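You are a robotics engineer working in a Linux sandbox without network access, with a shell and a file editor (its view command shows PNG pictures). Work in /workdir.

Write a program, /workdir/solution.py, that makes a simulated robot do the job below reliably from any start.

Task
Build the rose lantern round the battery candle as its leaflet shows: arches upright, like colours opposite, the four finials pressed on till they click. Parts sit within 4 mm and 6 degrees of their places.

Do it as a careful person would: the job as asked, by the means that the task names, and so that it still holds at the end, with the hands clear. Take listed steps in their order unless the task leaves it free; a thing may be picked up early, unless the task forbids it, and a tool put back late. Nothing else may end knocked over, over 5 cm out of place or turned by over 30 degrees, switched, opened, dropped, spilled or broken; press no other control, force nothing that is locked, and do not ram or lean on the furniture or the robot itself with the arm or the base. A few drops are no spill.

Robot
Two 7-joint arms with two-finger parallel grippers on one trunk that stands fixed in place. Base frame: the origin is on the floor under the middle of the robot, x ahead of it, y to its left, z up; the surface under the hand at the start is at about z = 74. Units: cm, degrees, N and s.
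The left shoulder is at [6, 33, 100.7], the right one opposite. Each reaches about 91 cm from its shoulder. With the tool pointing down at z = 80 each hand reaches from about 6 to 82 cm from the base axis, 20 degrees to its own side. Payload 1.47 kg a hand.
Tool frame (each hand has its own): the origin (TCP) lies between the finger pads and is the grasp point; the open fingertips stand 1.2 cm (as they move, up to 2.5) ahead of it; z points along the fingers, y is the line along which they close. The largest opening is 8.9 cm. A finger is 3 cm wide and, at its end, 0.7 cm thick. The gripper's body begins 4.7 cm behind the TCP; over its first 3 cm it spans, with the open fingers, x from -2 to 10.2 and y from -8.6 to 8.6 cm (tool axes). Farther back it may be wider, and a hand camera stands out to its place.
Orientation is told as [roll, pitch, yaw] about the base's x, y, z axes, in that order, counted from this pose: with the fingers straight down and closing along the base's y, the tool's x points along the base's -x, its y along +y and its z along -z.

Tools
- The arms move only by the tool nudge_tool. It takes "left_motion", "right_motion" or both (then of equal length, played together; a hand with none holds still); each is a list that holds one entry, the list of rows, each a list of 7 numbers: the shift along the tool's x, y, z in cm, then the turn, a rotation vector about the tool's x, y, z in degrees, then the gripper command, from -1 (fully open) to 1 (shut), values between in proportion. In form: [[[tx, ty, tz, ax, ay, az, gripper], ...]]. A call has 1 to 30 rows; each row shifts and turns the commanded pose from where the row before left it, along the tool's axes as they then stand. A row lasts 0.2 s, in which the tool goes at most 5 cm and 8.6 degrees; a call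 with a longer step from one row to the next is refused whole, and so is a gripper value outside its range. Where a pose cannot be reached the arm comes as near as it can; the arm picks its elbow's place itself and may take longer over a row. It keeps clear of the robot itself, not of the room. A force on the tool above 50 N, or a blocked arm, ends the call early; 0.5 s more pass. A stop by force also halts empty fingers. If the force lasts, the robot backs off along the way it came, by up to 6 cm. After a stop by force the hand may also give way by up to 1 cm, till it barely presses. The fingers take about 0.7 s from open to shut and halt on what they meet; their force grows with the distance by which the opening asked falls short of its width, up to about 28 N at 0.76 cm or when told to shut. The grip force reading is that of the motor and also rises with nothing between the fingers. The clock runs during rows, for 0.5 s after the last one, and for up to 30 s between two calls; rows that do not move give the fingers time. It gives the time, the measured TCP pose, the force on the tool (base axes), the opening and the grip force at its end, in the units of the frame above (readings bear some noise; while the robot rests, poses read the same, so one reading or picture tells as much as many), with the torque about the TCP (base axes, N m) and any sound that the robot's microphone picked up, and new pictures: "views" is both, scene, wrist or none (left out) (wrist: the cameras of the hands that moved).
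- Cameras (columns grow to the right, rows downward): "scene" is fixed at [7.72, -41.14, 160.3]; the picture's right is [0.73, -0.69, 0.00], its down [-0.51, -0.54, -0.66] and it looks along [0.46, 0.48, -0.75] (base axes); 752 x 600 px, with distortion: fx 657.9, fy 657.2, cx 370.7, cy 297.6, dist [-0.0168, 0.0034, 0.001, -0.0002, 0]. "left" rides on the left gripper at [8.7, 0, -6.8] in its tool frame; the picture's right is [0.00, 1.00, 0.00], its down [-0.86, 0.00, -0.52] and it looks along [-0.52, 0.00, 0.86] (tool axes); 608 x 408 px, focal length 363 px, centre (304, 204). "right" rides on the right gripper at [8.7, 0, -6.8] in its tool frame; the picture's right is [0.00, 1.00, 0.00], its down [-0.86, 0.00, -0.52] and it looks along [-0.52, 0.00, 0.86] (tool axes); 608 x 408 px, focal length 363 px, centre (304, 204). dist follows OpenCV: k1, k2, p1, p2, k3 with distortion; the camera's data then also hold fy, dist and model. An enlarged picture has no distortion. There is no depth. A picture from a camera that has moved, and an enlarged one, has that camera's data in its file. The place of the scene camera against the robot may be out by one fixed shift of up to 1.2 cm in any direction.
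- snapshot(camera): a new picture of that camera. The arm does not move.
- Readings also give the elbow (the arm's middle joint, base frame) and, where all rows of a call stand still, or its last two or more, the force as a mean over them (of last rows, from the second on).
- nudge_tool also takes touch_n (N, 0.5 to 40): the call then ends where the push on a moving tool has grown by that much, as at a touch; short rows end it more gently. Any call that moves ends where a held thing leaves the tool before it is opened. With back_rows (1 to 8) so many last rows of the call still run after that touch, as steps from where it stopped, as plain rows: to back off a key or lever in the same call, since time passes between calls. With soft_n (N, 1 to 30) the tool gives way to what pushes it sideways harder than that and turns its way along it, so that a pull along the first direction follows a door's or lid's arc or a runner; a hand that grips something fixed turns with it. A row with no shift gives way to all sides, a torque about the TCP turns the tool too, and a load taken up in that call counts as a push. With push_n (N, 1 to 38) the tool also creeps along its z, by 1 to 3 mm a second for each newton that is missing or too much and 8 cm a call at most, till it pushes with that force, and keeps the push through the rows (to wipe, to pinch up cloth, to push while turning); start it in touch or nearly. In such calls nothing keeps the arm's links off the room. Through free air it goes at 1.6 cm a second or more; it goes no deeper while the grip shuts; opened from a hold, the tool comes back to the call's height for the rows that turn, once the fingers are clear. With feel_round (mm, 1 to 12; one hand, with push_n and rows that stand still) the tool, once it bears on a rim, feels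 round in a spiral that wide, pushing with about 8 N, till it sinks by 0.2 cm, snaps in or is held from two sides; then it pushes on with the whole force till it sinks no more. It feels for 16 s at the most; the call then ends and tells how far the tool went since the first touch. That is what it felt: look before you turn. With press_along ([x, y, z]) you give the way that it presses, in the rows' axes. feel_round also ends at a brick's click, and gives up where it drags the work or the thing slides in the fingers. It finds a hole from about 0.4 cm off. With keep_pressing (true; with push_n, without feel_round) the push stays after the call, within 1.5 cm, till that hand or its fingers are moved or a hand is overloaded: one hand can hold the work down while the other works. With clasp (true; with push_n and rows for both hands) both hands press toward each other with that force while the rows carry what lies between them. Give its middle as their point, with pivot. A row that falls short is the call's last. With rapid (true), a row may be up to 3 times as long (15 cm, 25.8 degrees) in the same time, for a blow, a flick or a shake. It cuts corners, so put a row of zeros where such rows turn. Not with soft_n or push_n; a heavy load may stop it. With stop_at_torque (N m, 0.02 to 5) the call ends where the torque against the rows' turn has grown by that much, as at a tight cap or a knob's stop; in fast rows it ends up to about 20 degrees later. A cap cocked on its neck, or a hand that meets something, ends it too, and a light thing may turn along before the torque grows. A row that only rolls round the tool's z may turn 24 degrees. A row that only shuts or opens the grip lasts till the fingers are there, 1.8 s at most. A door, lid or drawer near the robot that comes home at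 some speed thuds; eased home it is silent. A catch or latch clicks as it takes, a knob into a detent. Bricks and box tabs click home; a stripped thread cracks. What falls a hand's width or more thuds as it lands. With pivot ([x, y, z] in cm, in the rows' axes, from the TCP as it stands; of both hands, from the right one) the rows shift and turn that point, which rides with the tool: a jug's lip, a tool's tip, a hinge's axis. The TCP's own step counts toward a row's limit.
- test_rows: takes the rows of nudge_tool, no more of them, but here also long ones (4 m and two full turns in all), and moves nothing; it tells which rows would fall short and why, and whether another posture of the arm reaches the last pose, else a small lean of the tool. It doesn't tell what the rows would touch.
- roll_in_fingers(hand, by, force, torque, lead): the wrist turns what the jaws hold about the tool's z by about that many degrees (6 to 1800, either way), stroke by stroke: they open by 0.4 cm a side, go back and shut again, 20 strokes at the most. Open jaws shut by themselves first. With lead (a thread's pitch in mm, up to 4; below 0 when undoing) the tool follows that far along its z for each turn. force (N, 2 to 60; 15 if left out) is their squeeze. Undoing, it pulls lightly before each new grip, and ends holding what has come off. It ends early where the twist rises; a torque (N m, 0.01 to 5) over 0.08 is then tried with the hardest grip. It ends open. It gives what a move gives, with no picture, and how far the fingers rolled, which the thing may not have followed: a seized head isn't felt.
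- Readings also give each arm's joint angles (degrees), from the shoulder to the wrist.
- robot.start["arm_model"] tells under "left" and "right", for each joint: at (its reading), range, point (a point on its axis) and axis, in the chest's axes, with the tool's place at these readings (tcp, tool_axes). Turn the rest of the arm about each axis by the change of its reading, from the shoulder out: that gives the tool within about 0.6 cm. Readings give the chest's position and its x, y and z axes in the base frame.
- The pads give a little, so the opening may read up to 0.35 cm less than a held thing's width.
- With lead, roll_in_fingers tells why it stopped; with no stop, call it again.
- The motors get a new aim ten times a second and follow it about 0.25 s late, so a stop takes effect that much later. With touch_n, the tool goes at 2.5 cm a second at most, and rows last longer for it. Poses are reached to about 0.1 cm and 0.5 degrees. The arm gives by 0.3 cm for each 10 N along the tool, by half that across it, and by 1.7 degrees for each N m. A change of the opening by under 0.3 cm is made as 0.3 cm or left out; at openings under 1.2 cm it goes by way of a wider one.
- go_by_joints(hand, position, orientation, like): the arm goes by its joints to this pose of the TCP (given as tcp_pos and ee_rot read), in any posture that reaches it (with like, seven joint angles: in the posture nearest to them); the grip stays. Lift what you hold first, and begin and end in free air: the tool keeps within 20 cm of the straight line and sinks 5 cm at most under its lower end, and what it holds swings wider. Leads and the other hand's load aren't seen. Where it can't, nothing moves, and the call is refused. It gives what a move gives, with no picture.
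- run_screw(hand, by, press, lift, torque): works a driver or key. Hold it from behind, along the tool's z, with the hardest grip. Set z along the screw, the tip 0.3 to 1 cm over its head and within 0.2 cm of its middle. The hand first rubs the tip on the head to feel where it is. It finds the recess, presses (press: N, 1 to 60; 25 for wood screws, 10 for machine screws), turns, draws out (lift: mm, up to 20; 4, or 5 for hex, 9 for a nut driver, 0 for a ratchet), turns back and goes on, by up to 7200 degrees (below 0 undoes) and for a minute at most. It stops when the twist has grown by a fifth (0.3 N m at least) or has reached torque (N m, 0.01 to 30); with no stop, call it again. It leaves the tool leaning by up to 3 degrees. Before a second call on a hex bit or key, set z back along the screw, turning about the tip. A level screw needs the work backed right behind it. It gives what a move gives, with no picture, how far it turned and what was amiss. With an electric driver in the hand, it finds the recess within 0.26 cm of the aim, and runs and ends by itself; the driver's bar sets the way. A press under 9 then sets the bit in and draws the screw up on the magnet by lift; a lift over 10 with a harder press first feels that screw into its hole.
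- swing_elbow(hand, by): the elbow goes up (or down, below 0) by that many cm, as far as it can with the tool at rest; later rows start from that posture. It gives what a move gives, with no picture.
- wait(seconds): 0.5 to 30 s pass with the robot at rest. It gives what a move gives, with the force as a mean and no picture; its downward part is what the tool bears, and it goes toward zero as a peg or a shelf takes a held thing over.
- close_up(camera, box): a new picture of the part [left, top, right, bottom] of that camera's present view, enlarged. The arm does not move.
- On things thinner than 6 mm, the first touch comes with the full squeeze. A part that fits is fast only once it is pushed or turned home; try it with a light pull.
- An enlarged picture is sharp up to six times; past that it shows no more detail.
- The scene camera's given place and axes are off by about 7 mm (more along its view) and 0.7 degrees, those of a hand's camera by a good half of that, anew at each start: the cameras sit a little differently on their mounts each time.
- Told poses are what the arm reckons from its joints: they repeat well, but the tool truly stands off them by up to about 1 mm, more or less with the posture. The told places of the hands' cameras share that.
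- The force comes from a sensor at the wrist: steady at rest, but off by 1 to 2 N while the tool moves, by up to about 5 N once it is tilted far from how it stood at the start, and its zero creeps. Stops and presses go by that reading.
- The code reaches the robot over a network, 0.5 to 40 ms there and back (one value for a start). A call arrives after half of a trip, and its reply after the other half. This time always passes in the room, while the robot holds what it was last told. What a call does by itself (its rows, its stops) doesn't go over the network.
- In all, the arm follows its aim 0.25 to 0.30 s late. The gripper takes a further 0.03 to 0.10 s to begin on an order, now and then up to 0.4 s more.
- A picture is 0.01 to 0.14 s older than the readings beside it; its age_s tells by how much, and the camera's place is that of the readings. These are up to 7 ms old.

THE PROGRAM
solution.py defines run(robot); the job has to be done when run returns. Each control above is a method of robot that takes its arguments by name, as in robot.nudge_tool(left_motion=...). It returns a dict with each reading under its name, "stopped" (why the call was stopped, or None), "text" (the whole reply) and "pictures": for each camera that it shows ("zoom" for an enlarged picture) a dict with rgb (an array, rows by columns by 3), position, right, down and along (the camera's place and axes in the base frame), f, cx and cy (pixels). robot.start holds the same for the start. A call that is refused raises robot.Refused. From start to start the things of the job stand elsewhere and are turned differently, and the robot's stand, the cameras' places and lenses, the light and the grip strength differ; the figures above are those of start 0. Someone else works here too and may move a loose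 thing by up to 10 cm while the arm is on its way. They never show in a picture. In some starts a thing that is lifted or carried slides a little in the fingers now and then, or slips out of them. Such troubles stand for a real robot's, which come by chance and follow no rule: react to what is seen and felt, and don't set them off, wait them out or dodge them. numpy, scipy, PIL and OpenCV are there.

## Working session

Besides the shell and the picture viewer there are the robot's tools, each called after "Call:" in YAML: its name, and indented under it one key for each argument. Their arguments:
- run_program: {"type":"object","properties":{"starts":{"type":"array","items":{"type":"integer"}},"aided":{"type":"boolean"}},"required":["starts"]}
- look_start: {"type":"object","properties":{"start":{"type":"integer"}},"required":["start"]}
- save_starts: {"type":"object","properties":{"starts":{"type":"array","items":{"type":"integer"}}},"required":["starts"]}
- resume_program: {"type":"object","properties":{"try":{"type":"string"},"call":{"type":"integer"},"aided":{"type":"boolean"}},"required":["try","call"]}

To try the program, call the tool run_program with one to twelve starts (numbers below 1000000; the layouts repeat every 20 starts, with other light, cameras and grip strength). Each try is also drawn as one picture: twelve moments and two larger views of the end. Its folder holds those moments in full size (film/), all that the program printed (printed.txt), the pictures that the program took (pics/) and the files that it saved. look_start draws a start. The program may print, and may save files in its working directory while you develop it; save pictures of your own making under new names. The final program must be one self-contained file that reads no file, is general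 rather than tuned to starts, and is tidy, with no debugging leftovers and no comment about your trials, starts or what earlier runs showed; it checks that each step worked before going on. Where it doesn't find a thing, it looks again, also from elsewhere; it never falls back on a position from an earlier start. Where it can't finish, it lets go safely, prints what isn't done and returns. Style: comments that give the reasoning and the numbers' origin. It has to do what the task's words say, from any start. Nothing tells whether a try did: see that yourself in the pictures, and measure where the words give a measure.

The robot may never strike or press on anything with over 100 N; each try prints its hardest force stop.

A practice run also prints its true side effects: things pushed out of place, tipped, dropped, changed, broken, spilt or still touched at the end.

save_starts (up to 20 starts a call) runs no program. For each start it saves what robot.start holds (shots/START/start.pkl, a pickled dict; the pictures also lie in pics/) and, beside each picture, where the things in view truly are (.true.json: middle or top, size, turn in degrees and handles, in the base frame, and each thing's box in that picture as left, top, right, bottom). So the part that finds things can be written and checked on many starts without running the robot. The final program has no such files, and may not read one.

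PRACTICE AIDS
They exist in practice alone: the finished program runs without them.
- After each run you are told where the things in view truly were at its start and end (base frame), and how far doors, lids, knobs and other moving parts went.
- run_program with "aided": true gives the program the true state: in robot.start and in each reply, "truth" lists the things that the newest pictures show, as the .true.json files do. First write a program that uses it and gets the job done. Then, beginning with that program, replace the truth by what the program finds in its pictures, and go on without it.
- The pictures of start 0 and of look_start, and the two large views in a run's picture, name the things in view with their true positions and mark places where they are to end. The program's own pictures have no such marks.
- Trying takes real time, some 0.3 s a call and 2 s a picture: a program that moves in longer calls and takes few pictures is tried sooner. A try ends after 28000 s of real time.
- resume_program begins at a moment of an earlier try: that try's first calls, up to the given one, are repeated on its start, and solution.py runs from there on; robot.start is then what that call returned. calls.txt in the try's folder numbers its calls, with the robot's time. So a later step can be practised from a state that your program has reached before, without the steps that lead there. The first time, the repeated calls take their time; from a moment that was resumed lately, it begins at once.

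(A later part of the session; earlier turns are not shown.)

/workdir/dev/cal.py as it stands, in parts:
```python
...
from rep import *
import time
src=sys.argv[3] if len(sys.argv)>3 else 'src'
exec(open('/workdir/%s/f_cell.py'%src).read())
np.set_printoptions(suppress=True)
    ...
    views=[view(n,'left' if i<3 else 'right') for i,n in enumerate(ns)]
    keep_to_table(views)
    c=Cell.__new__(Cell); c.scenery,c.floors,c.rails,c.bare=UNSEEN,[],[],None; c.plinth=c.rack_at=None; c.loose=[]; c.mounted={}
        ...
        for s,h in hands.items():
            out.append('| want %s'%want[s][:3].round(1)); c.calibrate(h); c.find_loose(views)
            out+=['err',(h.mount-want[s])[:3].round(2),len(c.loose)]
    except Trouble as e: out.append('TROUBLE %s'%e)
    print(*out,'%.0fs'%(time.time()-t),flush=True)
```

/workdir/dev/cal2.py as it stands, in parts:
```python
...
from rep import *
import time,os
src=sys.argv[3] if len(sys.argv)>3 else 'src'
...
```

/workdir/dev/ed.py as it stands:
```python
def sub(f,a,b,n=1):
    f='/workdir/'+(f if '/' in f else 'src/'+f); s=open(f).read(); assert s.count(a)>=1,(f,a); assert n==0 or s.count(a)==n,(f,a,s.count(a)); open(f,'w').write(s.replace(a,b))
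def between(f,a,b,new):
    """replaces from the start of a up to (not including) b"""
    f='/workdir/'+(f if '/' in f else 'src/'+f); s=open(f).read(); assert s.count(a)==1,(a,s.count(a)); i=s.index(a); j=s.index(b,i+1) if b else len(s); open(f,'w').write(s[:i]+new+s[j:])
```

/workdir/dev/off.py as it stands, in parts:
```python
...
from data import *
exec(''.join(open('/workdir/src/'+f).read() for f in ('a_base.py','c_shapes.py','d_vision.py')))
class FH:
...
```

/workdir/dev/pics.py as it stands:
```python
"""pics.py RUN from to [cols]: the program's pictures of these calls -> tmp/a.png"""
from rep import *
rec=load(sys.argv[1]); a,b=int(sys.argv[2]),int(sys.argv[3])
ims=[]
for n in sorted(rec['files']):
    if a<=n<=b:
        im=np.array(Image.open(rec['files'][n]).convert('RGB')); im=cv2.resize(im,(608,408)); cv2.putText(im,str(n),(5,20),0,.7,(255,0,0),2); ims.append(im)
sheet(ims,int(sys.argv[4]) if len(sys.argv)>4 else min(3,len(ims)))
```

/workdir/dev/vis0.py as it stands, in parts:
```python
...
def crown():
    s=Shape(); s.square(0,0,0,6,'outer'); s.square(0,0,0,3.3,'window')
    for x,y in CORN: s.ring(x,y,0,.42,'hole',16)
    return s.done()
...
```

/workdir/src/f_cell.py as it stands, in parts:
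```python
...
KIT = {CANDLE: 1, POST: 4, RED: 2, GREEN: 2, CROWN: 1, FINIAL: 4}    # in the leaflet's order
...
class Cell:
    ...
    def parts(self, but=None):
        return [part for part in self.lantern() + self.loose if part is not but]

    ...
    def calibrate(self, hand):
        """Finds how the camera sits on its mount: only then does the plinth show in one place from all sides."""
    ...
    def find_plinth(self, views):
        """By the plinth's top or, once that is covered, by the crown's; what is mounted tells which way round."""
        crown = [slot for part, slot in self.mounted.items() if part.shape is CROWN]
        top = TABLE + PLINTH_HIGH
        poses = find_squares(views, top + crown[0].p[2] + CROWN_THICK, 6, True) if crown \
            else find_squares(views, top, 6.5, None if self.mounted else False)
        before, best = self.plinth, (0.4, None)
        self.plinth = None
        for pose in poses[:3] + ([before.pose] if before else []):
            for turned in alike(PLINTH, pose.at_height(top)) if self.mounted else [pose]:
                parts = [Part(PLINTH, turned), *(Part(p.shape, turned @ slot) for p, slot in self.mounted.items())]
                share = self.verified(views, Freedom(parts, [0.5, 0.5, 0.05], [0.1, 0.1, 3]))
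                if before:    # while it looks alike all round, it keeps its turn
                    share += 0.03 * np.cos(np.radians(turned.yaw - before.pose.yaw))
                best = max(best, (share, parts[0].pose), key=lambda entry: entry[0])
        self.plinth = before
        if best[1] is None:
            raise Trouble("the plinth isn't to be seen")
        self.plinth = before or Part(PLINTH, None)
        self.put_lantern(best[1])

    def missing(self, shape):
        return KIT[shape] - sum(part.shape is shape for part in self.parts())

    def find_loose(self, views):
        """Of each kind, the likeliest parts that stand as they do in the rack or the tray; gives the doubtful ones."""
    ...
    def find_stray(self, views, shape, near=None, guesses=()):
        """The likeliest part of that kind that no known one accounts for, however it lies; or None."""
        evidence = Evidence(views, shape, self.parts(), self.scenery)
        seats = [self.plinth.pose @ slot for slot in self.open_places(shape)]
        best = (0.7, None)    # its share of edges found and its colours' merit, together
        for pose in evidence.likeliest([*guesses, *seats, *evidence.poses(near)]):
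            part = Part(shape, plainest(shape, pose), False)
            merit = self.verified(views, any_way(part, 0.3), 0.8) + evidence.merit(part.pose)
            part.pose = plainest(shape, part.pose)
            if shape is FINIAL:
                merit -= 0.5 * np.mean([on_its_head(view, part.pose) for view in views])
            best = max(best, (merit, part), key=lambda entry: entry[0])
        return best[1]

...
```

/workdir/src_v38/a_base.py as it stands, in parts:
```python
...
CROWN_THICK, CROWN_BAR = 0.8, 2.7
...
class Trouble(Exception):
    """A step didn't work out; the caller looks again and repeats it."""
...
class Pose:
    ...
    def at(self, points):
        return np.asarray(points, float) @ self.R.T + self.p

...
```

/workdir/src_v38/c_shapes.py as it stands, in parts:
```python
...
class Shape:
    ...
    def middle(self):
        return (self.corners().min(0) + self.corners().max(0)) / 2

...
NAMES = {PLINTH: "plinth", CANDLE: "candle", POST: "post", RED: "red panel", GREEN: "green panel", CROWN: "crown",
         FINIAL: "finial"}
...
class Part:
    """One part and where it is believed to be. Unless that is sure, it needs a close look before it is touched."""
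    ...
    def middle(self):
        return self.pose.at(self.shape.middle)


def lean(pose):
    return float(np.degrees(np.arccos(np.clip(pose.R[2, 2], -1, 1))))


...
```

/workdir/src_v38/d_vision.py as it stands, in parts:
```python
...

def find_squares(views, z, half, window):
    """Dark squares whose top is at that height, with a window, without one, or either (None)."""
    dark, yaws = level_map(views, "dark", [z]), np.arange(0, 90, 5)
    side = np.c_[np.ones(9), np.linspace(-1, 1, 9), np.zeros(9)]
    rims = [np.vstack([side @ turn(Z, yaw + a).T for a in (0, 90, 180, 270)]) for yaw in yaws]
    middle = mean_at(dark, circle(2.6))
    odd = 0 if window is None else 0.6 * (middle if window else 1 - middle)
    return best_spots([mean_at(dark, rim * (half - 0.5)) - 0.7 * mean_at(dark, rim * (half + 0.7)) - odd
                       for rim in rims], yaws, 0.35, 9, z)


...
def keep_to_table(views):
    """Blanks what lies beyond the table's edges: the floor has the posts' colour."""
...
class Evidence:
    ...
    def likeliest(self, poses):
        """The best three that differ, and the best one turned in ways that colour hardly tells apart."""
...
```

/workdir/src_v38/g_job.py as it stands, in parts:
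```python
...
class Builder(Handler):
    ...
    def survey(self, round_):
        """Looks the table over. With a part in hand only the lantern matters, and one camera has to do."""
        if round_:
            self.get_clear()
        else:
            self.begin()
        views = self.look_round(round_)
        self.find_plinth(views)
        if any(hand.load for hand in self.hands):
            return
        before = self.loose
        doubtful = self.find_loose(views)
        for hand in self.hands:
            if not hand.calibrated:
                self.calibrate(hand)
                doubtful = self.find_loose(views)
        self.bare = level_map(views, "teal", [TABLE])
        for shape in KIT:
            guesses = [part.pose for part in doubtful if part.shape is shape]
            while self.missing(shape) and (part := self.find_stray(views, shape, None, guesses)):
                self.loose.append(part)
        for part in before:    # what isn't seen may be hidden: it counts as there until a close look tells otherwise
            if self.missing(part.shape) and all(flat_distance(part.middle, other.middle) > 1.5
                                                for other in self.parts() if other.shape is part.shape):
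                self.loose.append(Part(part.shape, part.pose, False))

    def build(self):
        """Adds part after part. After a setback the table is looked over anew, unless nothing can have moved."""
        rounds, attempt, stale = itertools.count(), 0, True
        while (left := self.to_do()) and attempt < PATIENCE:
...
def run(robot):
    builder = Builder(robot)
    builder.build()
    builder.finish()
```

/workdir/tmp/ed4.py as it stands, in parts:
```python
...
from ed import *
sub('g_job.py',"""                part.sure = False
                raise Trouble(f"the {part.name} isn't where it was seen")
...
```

View /workdir/tmp/a.png

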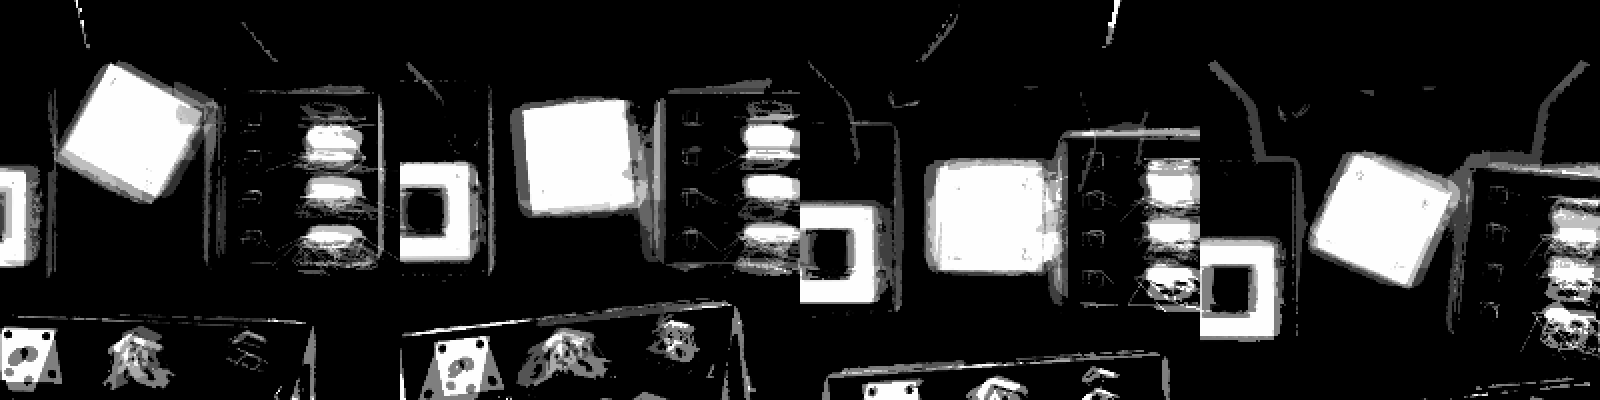

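```bash
cd /workdir; python - <<'E'
import sys; sys.path.insert(0,'dev')
from ed import *
sub('d_vision.py','def find_squares(views, z, half, window):','def find_squares(views, z, half, window, apart=9):')
sub('d_vision.py','for rim in rims], yaws, 0.35, 9, z)','for rim in rims], yaws, 0.35, apart, z)')
sub('f_cell.py','''        poses = find_squares(views, top + crown[0].p[2] + CROWN_THICK, 6, True) if crown \\
            else find_squares(views, top, 6.5, None if self.mounted else False)
''','''        # A shadow beside the plinth is dark too and shifts the best guess, so its neighbours 2 cm off are tried as well.
        poses = find_squares(views, top + crown[0].p[2] + CROWN_THICK, 6, True) if crown \\
            else find_squares(views, top, 6.5, None if self.mounted else False, apart=2)
''')
sub('f_cell.py','for pose in poses[:3] + ([before','for pose in poses[:6] + ([before')
sub('dev/cal.py',"len(c.loose)]","len(c.loose),[NAMES[k] for k in KIT if c.missing(k)] or '']")
E
awk 'length>120' src/[a-g]_*.py
cd dev; (timeout 570 python cal.py 038 1.8 src 5 > ../tmp/c1.txt 2>&1 &  timeout 570 python cal.py 037 1.8 src 1 > ../tmp/c2.txt 2>&1; wait); cat ../tmp/c1.txt ../tmp/c2.txt
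```

```text
        # A shadow beside the plinth is dark too and shifts the best guess, so its neighbours 2 cm off are tried as well.
start103 perr [-0.5 -0.3] 14 | want [-0.4 -0.7 -1. ] err [-0.01  0.    0.  ] 14  | want [-0.4  0.4  1.6] err [ 0.   -0.01 -0.01] 14  42s
start104 perr [0.1 1.1] 14 | want [0.9 0.1 1.1] err [-0.03  0.01 -0.  ] 14  | want [-0.4  0.3  1.5] err [ 0.02 -0.   -0.01] 14  33s
start109 perr [-0.4 -0.6] 14 | want [-0.9 -0.1  0.8] err [ 0.02  0.01 -0.  ] 14  | want [-0.2 -0.6  1.1] err [-0.02  0.01 -0.  ] 14  41s
start110 perr [ 0.1 -0.8] 14 | want [-0.6  0.6 -1. ] err [-0.01  0.    0.  ] 14  | want [ 0.  -1.1  0.8] err [0.   0.02 0.  ] 14  32s
start116 perr [0.1 0.9] 12 | want [ 0.4 -0.6  1.6] err [ 0.03 -0.01 -0.01] 14  | want [ 0.3  0.5 -1.2] err [0.01 0.   0.  ] 14  39s
start117 perr [-0.  -0.2] 14 | want [-0.2  0.1  1.5] err [-0.01 -0.   -0.  ] 14  | want [ 0.1 -0.5 -1.3] err [-0.02  0.01  0.01] 14  36s
start118 perr [-0.4  0.1] 14 | want [ 0.5 -0.2 -1.5] err [-0.02 -0.01 -0.  ] 14  | want [ 0.3 -0.6  1.1] err [-0.01  0.01  0.  ] 14  33s
start119 perr [-0.2  0.3] 13 | want [ 0.7 -0.3  1.6] err [-0.   -0.   -0.01] 14  | want [-0.3 -0.3 -1.5] err [-0.01  0.02  0.01] 14  32s
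start120 perr [ 0.5 -0.8] 13 | want [0.1 1.  0.9] err [ 0.   -0.04 -0.01] 14  | want [0.5 0.  1. ] err [-0.04 -0.01 -0.  ] 14  39s
start132 perr [-0.2  0.5] 14 | want [ 0.6 -0.2 -1.5] err [-0.    0.02  0.01] 14  | want [-0.6 -0.6  1.2] err [ 0.03  0.01 -0.  ] 14  38s
start133 perr [0.4 0.6] 14 | want [ 0.4  0.2 -1. ] err [ 0.01 -0.    0.  ] 14  | want [ 0.1  0.4 -1.1] err [-0.    0.01  0.  ] 14  40s
start137 perr [-0.3  0.5] 14 | want [0.8 0.  1.1] err [-0.02 -0.01 -0.01] 14  | want [ 0.  -1.   1.2] err [ 0.01  0.01 -0.  ] 14  34s
start100 perr [0.1 1.3] 14 | want [ 0.2  0.4 -1.6] err [-0.   -0.01  0.  ] 14  | want [ 0.3  0.2 -0.8] err [ 0.01 -0.01 -0.  ] 14  39s
start101 perr [-0.  -0.3] 14 | want [-0.1 -0.3 -0.9] err [-0.    0.01  0.  ] 14  | want [ 0.  -0.1 -1.2] err [-0.05 -0.    0.  ] 14  37s
start102 perr [0.3 0.5] 11 | want [-0.1 -0.2  1.6] err [ 0.02  0.01 -0.  ] 13 ['red panel'] | want [-0.2  1.1 -1.6] err [ 0.   -0.02 -0.  ] 13 ['red panel'] 34s
start105 perr [-0.9  0.1] 14 | want [0.1 0.1 1.3] err [-0.02 -0.01 -0.  ] 14  | want [0.1 0.  0.9] err [ 0.02 -0.01 -0.  ] 14  37s
start106 perr [ 0.2 -0.2] 14 | want [-0.4  0.4 -0.9] err [ 0.01 -0.    0.  ] 14  | want [-0.7 -0.2 -0.8] err [-0.    0.01  0.01] 14  32s
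start107 perr [ 0.6 -0.4] 14 | want [ 0.1 -0.3  1.5] err [-0.01  0.02 -0.  ] 14  | want [-0.2 -0.4  1.3] err [ 0.02  0.01 -0.  ] 14  34s
start108 perr [-0.2 -0.4] 14 | want [-0.8 -0.1 -1. ] err [-0.02  0.01  0.  ] 14  | want [0.5 0.4 0.9] err [ 0.01  0.   -0.  ] 14  35s
start111 perr [-0.4  0.1] 14 | want [0.5 0.1 1. ] err [-0.04 -0.03 -0.01] 14  | want [ 0.  -0.8 -1.3] err [0.   0.03 0.01] 14  35s
start112 perr [0.5 0.1] 14 | want [0.4 0.7 1. ] err [ 0. -0. -0.] 14  | want [-0.4  0.1  1.4] err [ 0.   -0.02 -0.01] 14  38s
start113 perr [1.2 0.1] 14 | want [-0.4  0.3  1.3] err [-0.01 -0.02 -0.01] 14  | want [ 0.3  1.4 -0.9] err [0.02 0.   0.  ] 14  41s
start114 perr [-0.6 -0.1] 14 | want [-0.3 -0.2 -1.4] err [-0.  0.  0.] 14  | want [-0.2 -0.5  1.2] err [-0.    0.01  0.  ] 14  33s
start115 perr [ 0.3 -0.3] 14 | want [-0. -0. -1.] err [0. 0. 0.] 14  | want [-0.6  0.5  1. ] err [-0.  0. -0.] 14  38s
```

```bash
cd /workdir; python - <<'E'
import sys; sys.path.insert(0,'dev')
from ed import *
sub('f_cell.py','# A shadow beside the plinth is dark too and shifts the best guess, so its neighbours 2 cm off are tried as well.','# A shadow beside the plinth is dark too and shifts the best guess, so those 2 cm from it are tried as well.')
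E
cd dev; ONLY=102 ALL=1 python cal2.py 037 1.8 src 1 | grep "red\|start" | cut -c1-70; python pics.py 037_start102 1 21 3
```

```text
    red panel [ 50.  -51.9  74.6] 0.21 [-0.1 -0.   0. ] [('r', array([
    red panel [60.4 17.3 74.7] 0.96 [0.2 0.4 0.1] [('l', array([ 0.2, 
    red panel [ 54.3 -47.7  74.6] 0.14 [ 0.1  0.3 -0. ] [('r', array([
    red panel [60.  17.1 74.5] 0.92 [ 0.4  0.5 -0.1] [('l', array([ 0.
    red panel [60.  17.2 74.6] 0.93 [-0.1  0.4 -0.1] [('l', array([ 0.
    red panel [60.  17.2 74.5] 0.93 [ 0.   0.5 -0.1] [('l', array([ 0.
    red panel [50.1 15.6 74.6] 0.44 [-0.2  0.4  0. ] [('l', array([-0.
    red panel [60.  17.2 74.5] 0.93 [ 0.   0.  -0.1] [('l', array([ 0.
start102 perr [0.3 0.5] 11 | want [-0.1 -0.2  1.6] err [ 0.02  0.01 -0
```

View /workdir/tmp/a.png

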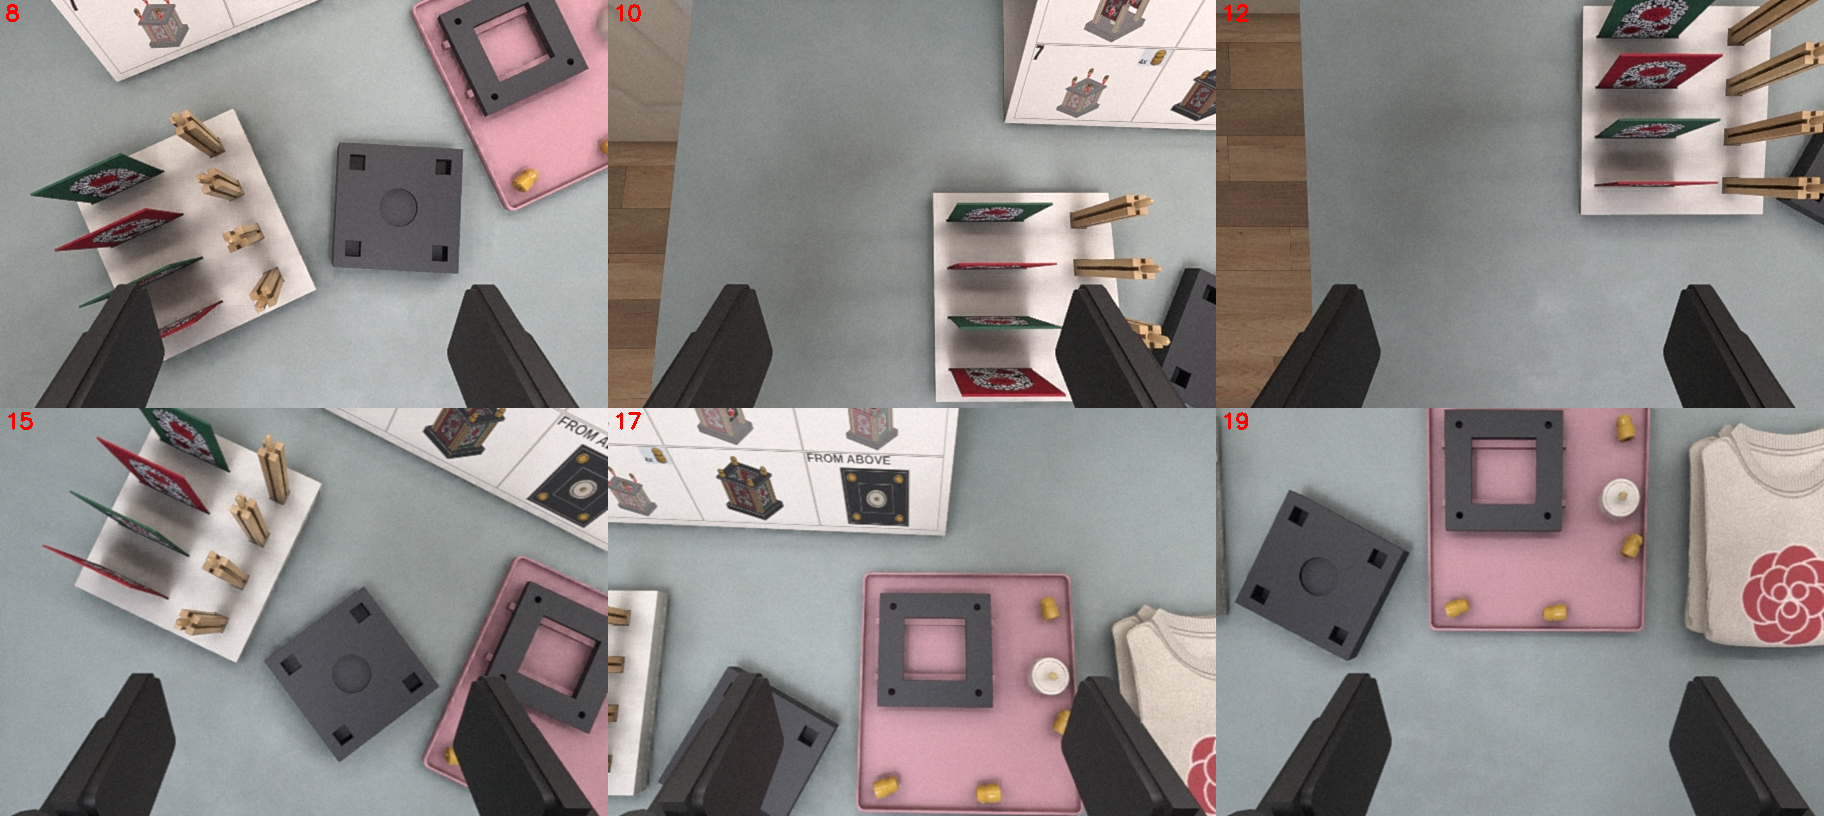

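```bash
cd /workdir; python - <<'E'
import sys; sys.path.insert(0,'dev')
from ed import *
sub('g_job.py','''                self.loose.append(Part(part.shape, part.pose, False))

''','''                self.loose.append(Part(part.shape, part.pose, False))
        if not round_ and any(self.missing(shape) for shape in KIT):    # it might stand in the hands' way
            raise Trouble("not all of the parts are to be seen")

''')
sub('dev/cal.py',"c.calibrate(h); c.find_loose(views)","c.calibrate(h); dbt=c.find_loose(views)")
sub('dev/cal.py',"    except Trouble as e: out","""        for k in KIT:
            if c.missing(k):
                p=c.find_stray(views,k,None,[q.pose for q in dbt if q.shape is k]); out.append(p and (p.middle.round(1),round(lean(p.pose))))
    except Trouble as e: out""")
sub('dev/cal.py',"    keep_to_table(views)","    if run[-3:] not in os.environ.get('ONLY',run): continue\n    keep_to_table(views)")
sub('dev/cal.py',"import time","import time,os")
E
cd dev; ONLY=102 python cal.py 037 1.8 src 1; cat ../src/a_base.py | head -80; cat mk.py
```

```text
start102 perr [0.3 0.5] 11 | want [-0.1 -0.2  1.6] err [ 0.02  0.01 -0.  ] 13 ['red panel'] | want [-0.2  1.1 -1.6] err [ 0.   -0.02 -0.  ] 13 ['red panel'] (array([60.2, 17.2, 79.4]), 2) 26s
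"""Builds the rose lantern: candle, posts, red panels, green panels, crown, finials (the leaflet's order).

Every part is found by its colour, measured by fitting its edges in the hand cameras' pictures, lined up with
its place while both are in one picture, set in by touch, and checked. Units: cm, degrees, N.
"""
import contextlib
import functools
import heapq
import itertools

import cv2
import numpy as np
from scipy import ndimage
from scipy.spatial.transform import Rotation

X, Y, Z = np.eye(3)
SIGNS = np.array(list(itertools.product((-1, 1), repeat=3)))    # a box's corners

# The robot, from its description.
TABLE = 74.0
FULL_OPEN = 8.89
CAMERA_AT = np.array([8.7, 0.0, -6.8])
CAMERA_AXES = np.array([[0, 1, 0], [-0.855, 0, -0.518], [-0.518, 0, 0.855]]).T    # right, down, along
FOCAL, HALF_PICTURE = 362.6, np.array([304.0, 204.0])

# The kit, measured in enlarged pictures.
PLINTH_HIGH, SOCKET_DEEP, RECESS_DEEP = 2.4, 1.6, 0.5
CORNERS = np.array([[4.5, 4.5, 0], [-4.5, 4.5, 0], [-4.5, -4.5, 0], [4.5, -4.5, 0]])
POST_WIDE, POST_FOOT, POST_SHOULDER, POST_LONG = 1.6, 1.6, 11.6, 13.4
PANEL_WIDE, PANEL_HIGH, PANEL_THICK = 8.0, 9.9, 0.2
CROWN_THICK, CROWN_BAR = 0.8, 2.7
CANDLE_WIDE, CANDLE_BODY, CANDLE_HIGH = 3.8, 2.0, 3.8
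FINIAL_WIDE, FINIAL_LONG = 1.7, 2.5
RACK_FLOOR, RACK_TOP, TRAY_FLOOR, RAIL_TOP = 0.6, 2.0, 0.4, 1.2    # over the table
TABLE_COLOUR = np.array([135, 150, 150])    # all other colours were measured with the table brought to this

LEANING = 6        # a panel leans by up to 4 degrees in its slot; what leans by more than this is propped up
TOUCHABLE = 0.6    # as obstacles, table and rack count so much lower: fingertips have to work right down to them


class Trouble(Exception):
    """A step didn't work out; the caller looks again and repeats it."""


class Dropped(Trouble):
    """The part has left the fingers."""


class NoWay(Trouble):
    """An arm can't get to a pose. Nothing was disturbed, so another pose can be tried at once."""


# ---------------------------------------------------------------- geometry

def unit(v):
    return v / np.maximum(np.linalg.norm(v, axis=-1, keepdims=True), 1e-9)


def turn(axis, degrees):
    return Rotation.from_rotvec(np.radians(degrees) * np.asarray(axis, float)).as_matrix()


def from_rotvec(radians):
    return Rotation.from_rotvec(radians).as_matrix()


def to_rotvec(R):
    return Rotation.from_matrix(R).as_rotvec()


def angle_of(R):
    return np.degrees(np.linalg.norm(to_rotvec(R), axis=-1))


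def heading(v):
    return np.degrees(np.arctan2(v[..., 1], v[..., 0]))


def wrap(degrees, period=360.0):
    return (degrees + period / 2) % period - period / 2
"""mk.py [final | RUN CALL]: builds solution.py"""
import sys,glob,pickle
s=''.join(open(f).read() for f in sorted(glob.glob('/workdir/src/[a-g]_*.py')))
if sys.argv[1:]!=['final']:
    h=open('/workdir/dev/hook.py').read()
    if len(sys.argv)>2 and sys.argv[1]!='-':
        st=pickle.load(open('/workdir/runs/%s/rec.pkl'%sys.argv[1],'rb'))['states'][int(sys.argv[2])]
        h=h.replace('#STATE','_STATE=_pk.loads(_zl.decompress(_b64.b64decode(%r)))'%st)
    s+=h
    for a in sys.argv[3:]: s+=open(a).read()
else:
    import re; s=re.sub(r'(?m)^ *trace\(.*\)\n','',s)
open('/workdir/solution.py','w').write(s); compile(s,'s','exec')
```

```bash
cd /workdir; python - <<'E'
import sys; sys.path.insert(0,'dev')
from ed import *
sub('f_cell.py','''        best = (0.7, None)    # its share of edges found and its colours' merit, together
        for pose in evidence.likeliest([*guesses, *seats, *evidence.poses(near)]):
''','''        known = [part.middle for part in self.parts() if part.shape is shape and (part.sure or part in self.mounted)]

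        def is_new(pose):    # two parts' middles don't come nearer than a finial's or a post's width
            return all(np.linalg.norm(pose.at(shape.middle) - middle) > 1.2 for middle in known)

        best = (0.7, None)    # its share of edges found and its colours' merit, together
        for pose in evidence.likeliest(filter(is_new, [*guesses, *seats, *evidence.poses(near)])):
''')
sub('f_cell.py','''            best = max(best, (merit, part), key=lambda entry: entry[0])
        return best[1]''','''            best = max(best, (merit * is_new(part.pose), part), key=lambda entry: entry[0])
        return best[1]''')
E
grep -n "middle" src/c_shapes.py; cd dev; ONLY=102 python cal.py 037 1.8 src 1; timeout 400 python stray.py 038 > ../tmp/s1.txt; cat ../tmp/s1.txt | cut -c1-150; grep -h stray ../runs/038*/log.txt | cut -c1-150
```

```text
25:    def square(self, middle, half, step=0.4):
26:        corners = middle + CORNERS * half / 4.5
30:    def ring(self, middle, radius, count):
33:        self.lines = np.vstack([self.lines, np.hstack([middle + radius * out, np.cross(Z, out)])])
75:    def middle(self):
96:    """Origins lie in the middle of the underside (the plinth's in its top), z up, y along the grip."""
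108:        middle = s * (6 - CROWN_BAR / 2)
109:        crown.box([middle - CROWN_BAR / 2, -6, 0], [middle + CROWN_BAR / 2, 6, CROWN_THICK])
110:        crown.box([-6, middle - CROWN_BAR / 2, 0], [6, middle + CROWN_BAR / 2, CROWN_THICK])
190:    def middle(self):
191:        return self.pose.at(self.shape.middle)
203:    """A long part on its side, its middle over the ground pose, pointing along that pose's x."""
205:    return ground @ Pose([-shape.middle[2], 0, -(shape.corners() @ R[2]).min()], R)
start102 perr [0.3 0.5] 11 | want [-0.1 -0.2  1.6] err [ 0.02  0.01 -0.  ] 13 ['red panel'] | want [-0.2  1.1 -1.6] err [ 0.   -0.02 -0.  ] 13 ['red panel'] None 24s
038_start116 324 finial close [ 51.  -40.3  75.1] L88 h31  45+49 44+52 57+55 45+37 53+47 52+46 44+34 63+38 59+43 38+22 90+61 89+61 50+30 39+9 39+20 55
038_start117 229 green panel wide [62.1 12.9 76.4] L87 h-65  90+79 21+-5 25+-29 79+65 9s
038_start117 241 green panel close [62.  13.  76.4] L87 h-65  95+80 0+0 28+-42 84+66 3s
038_start117 264 green panel close [38.5 -4.9 74.2] L89 h59  96+80 0+0 0+0 85+66 4s
038_start118 393 finial close [51.3 -7.2 75.2] L88 h35  45+56 40+47 44+57 40+45 43+49 43+46 30+28 42+45 43+54 33+26 86+61 86+61 86+61 32+15 21+20 43+5
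038_start119 214 red panel close [68.2  7.1 81.3] L0 h-57  91+41 91+41 91+40 83+31 4s
038_start137 227 green panel wide [64.4 13.5 76.4] L87 h-74  94+80 32+3 39+-29 83+66 9s
038_start137 237 green panel close [64.4 13.6 76.4] L87 h-74  97+80 0+0 21+-40 85+66 4s
038_start137 260 green panel close [41.9  1.3 74.2] L90 h59  98+80 0+0 0+0 85+66 4s
   [324] stray finial finial?(51.0,-40.3,75.1|L88 h31) 45+49 44+52 57+55 45+37 53+47 52+46 44+34 63+38 59+43 38+22 90+61 89+61 50+30 39+9 39+20 55+54 
   [229] stray green panel green?(62.1,12.9,76.4|L87 h-65) 90+79 21+-5 79+-9 79+65 
   [241] stray green panel green?(62.0,13.0,76.4|L87 h-65) 95+80 0+0 28+-42 84+66 
   [264] stray green panel green?(38.5,-4.9,74.2|L89 h59) 96+80 0+0 0+0 85+66 
   [393] stray finial finial?(51.3,-7.2,75.2|L88 h35) 45+56 40+47 44+57 40+45 43+49 43+46 30+28 42+45 43+54 33+26 86+61 86+61 86+61 32+15 21+20 43+54 
   [214] stray red panel red?(68.2,7.1,81.3|82) 91+41 91+41 91+40 83+31 
   [227] stray green panel green?(64.4,13.5,76.4|L87 h-74) 94+80 32+3 97+-16 82+66 
   [237] stray green panel green?(64.4,13.6,76.4|L87 h-74) 97+80 0+0 21+-40 85+66 
   [260] stray green panel green?(41.9,1.3,74.2|L90 h59) 98+80 0+0 0+0 85+66 
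```

```bash
cd /workdir; awk 'length>120' src/[a-g]_*.py; python dev/mk.py final; cp -r src src_v39; wc -l solution.py; grep -n "trace\|DEV\|open(\|pickle\|truth" solution.py; python -m pyflakes solution.py 2>/dev/null | head
```

```text
2154 solution.py
1557:            found = [Part(shape, pose) for pose in poses if self.in_the_open(pose.p) and lean(pose) < LEANING]
1579:                 if self.in_the_open(pose.p) and all(flat_distance(pose.p, p) > 2 for p in flames)]
1603:    def in_the_open(self, p):
```

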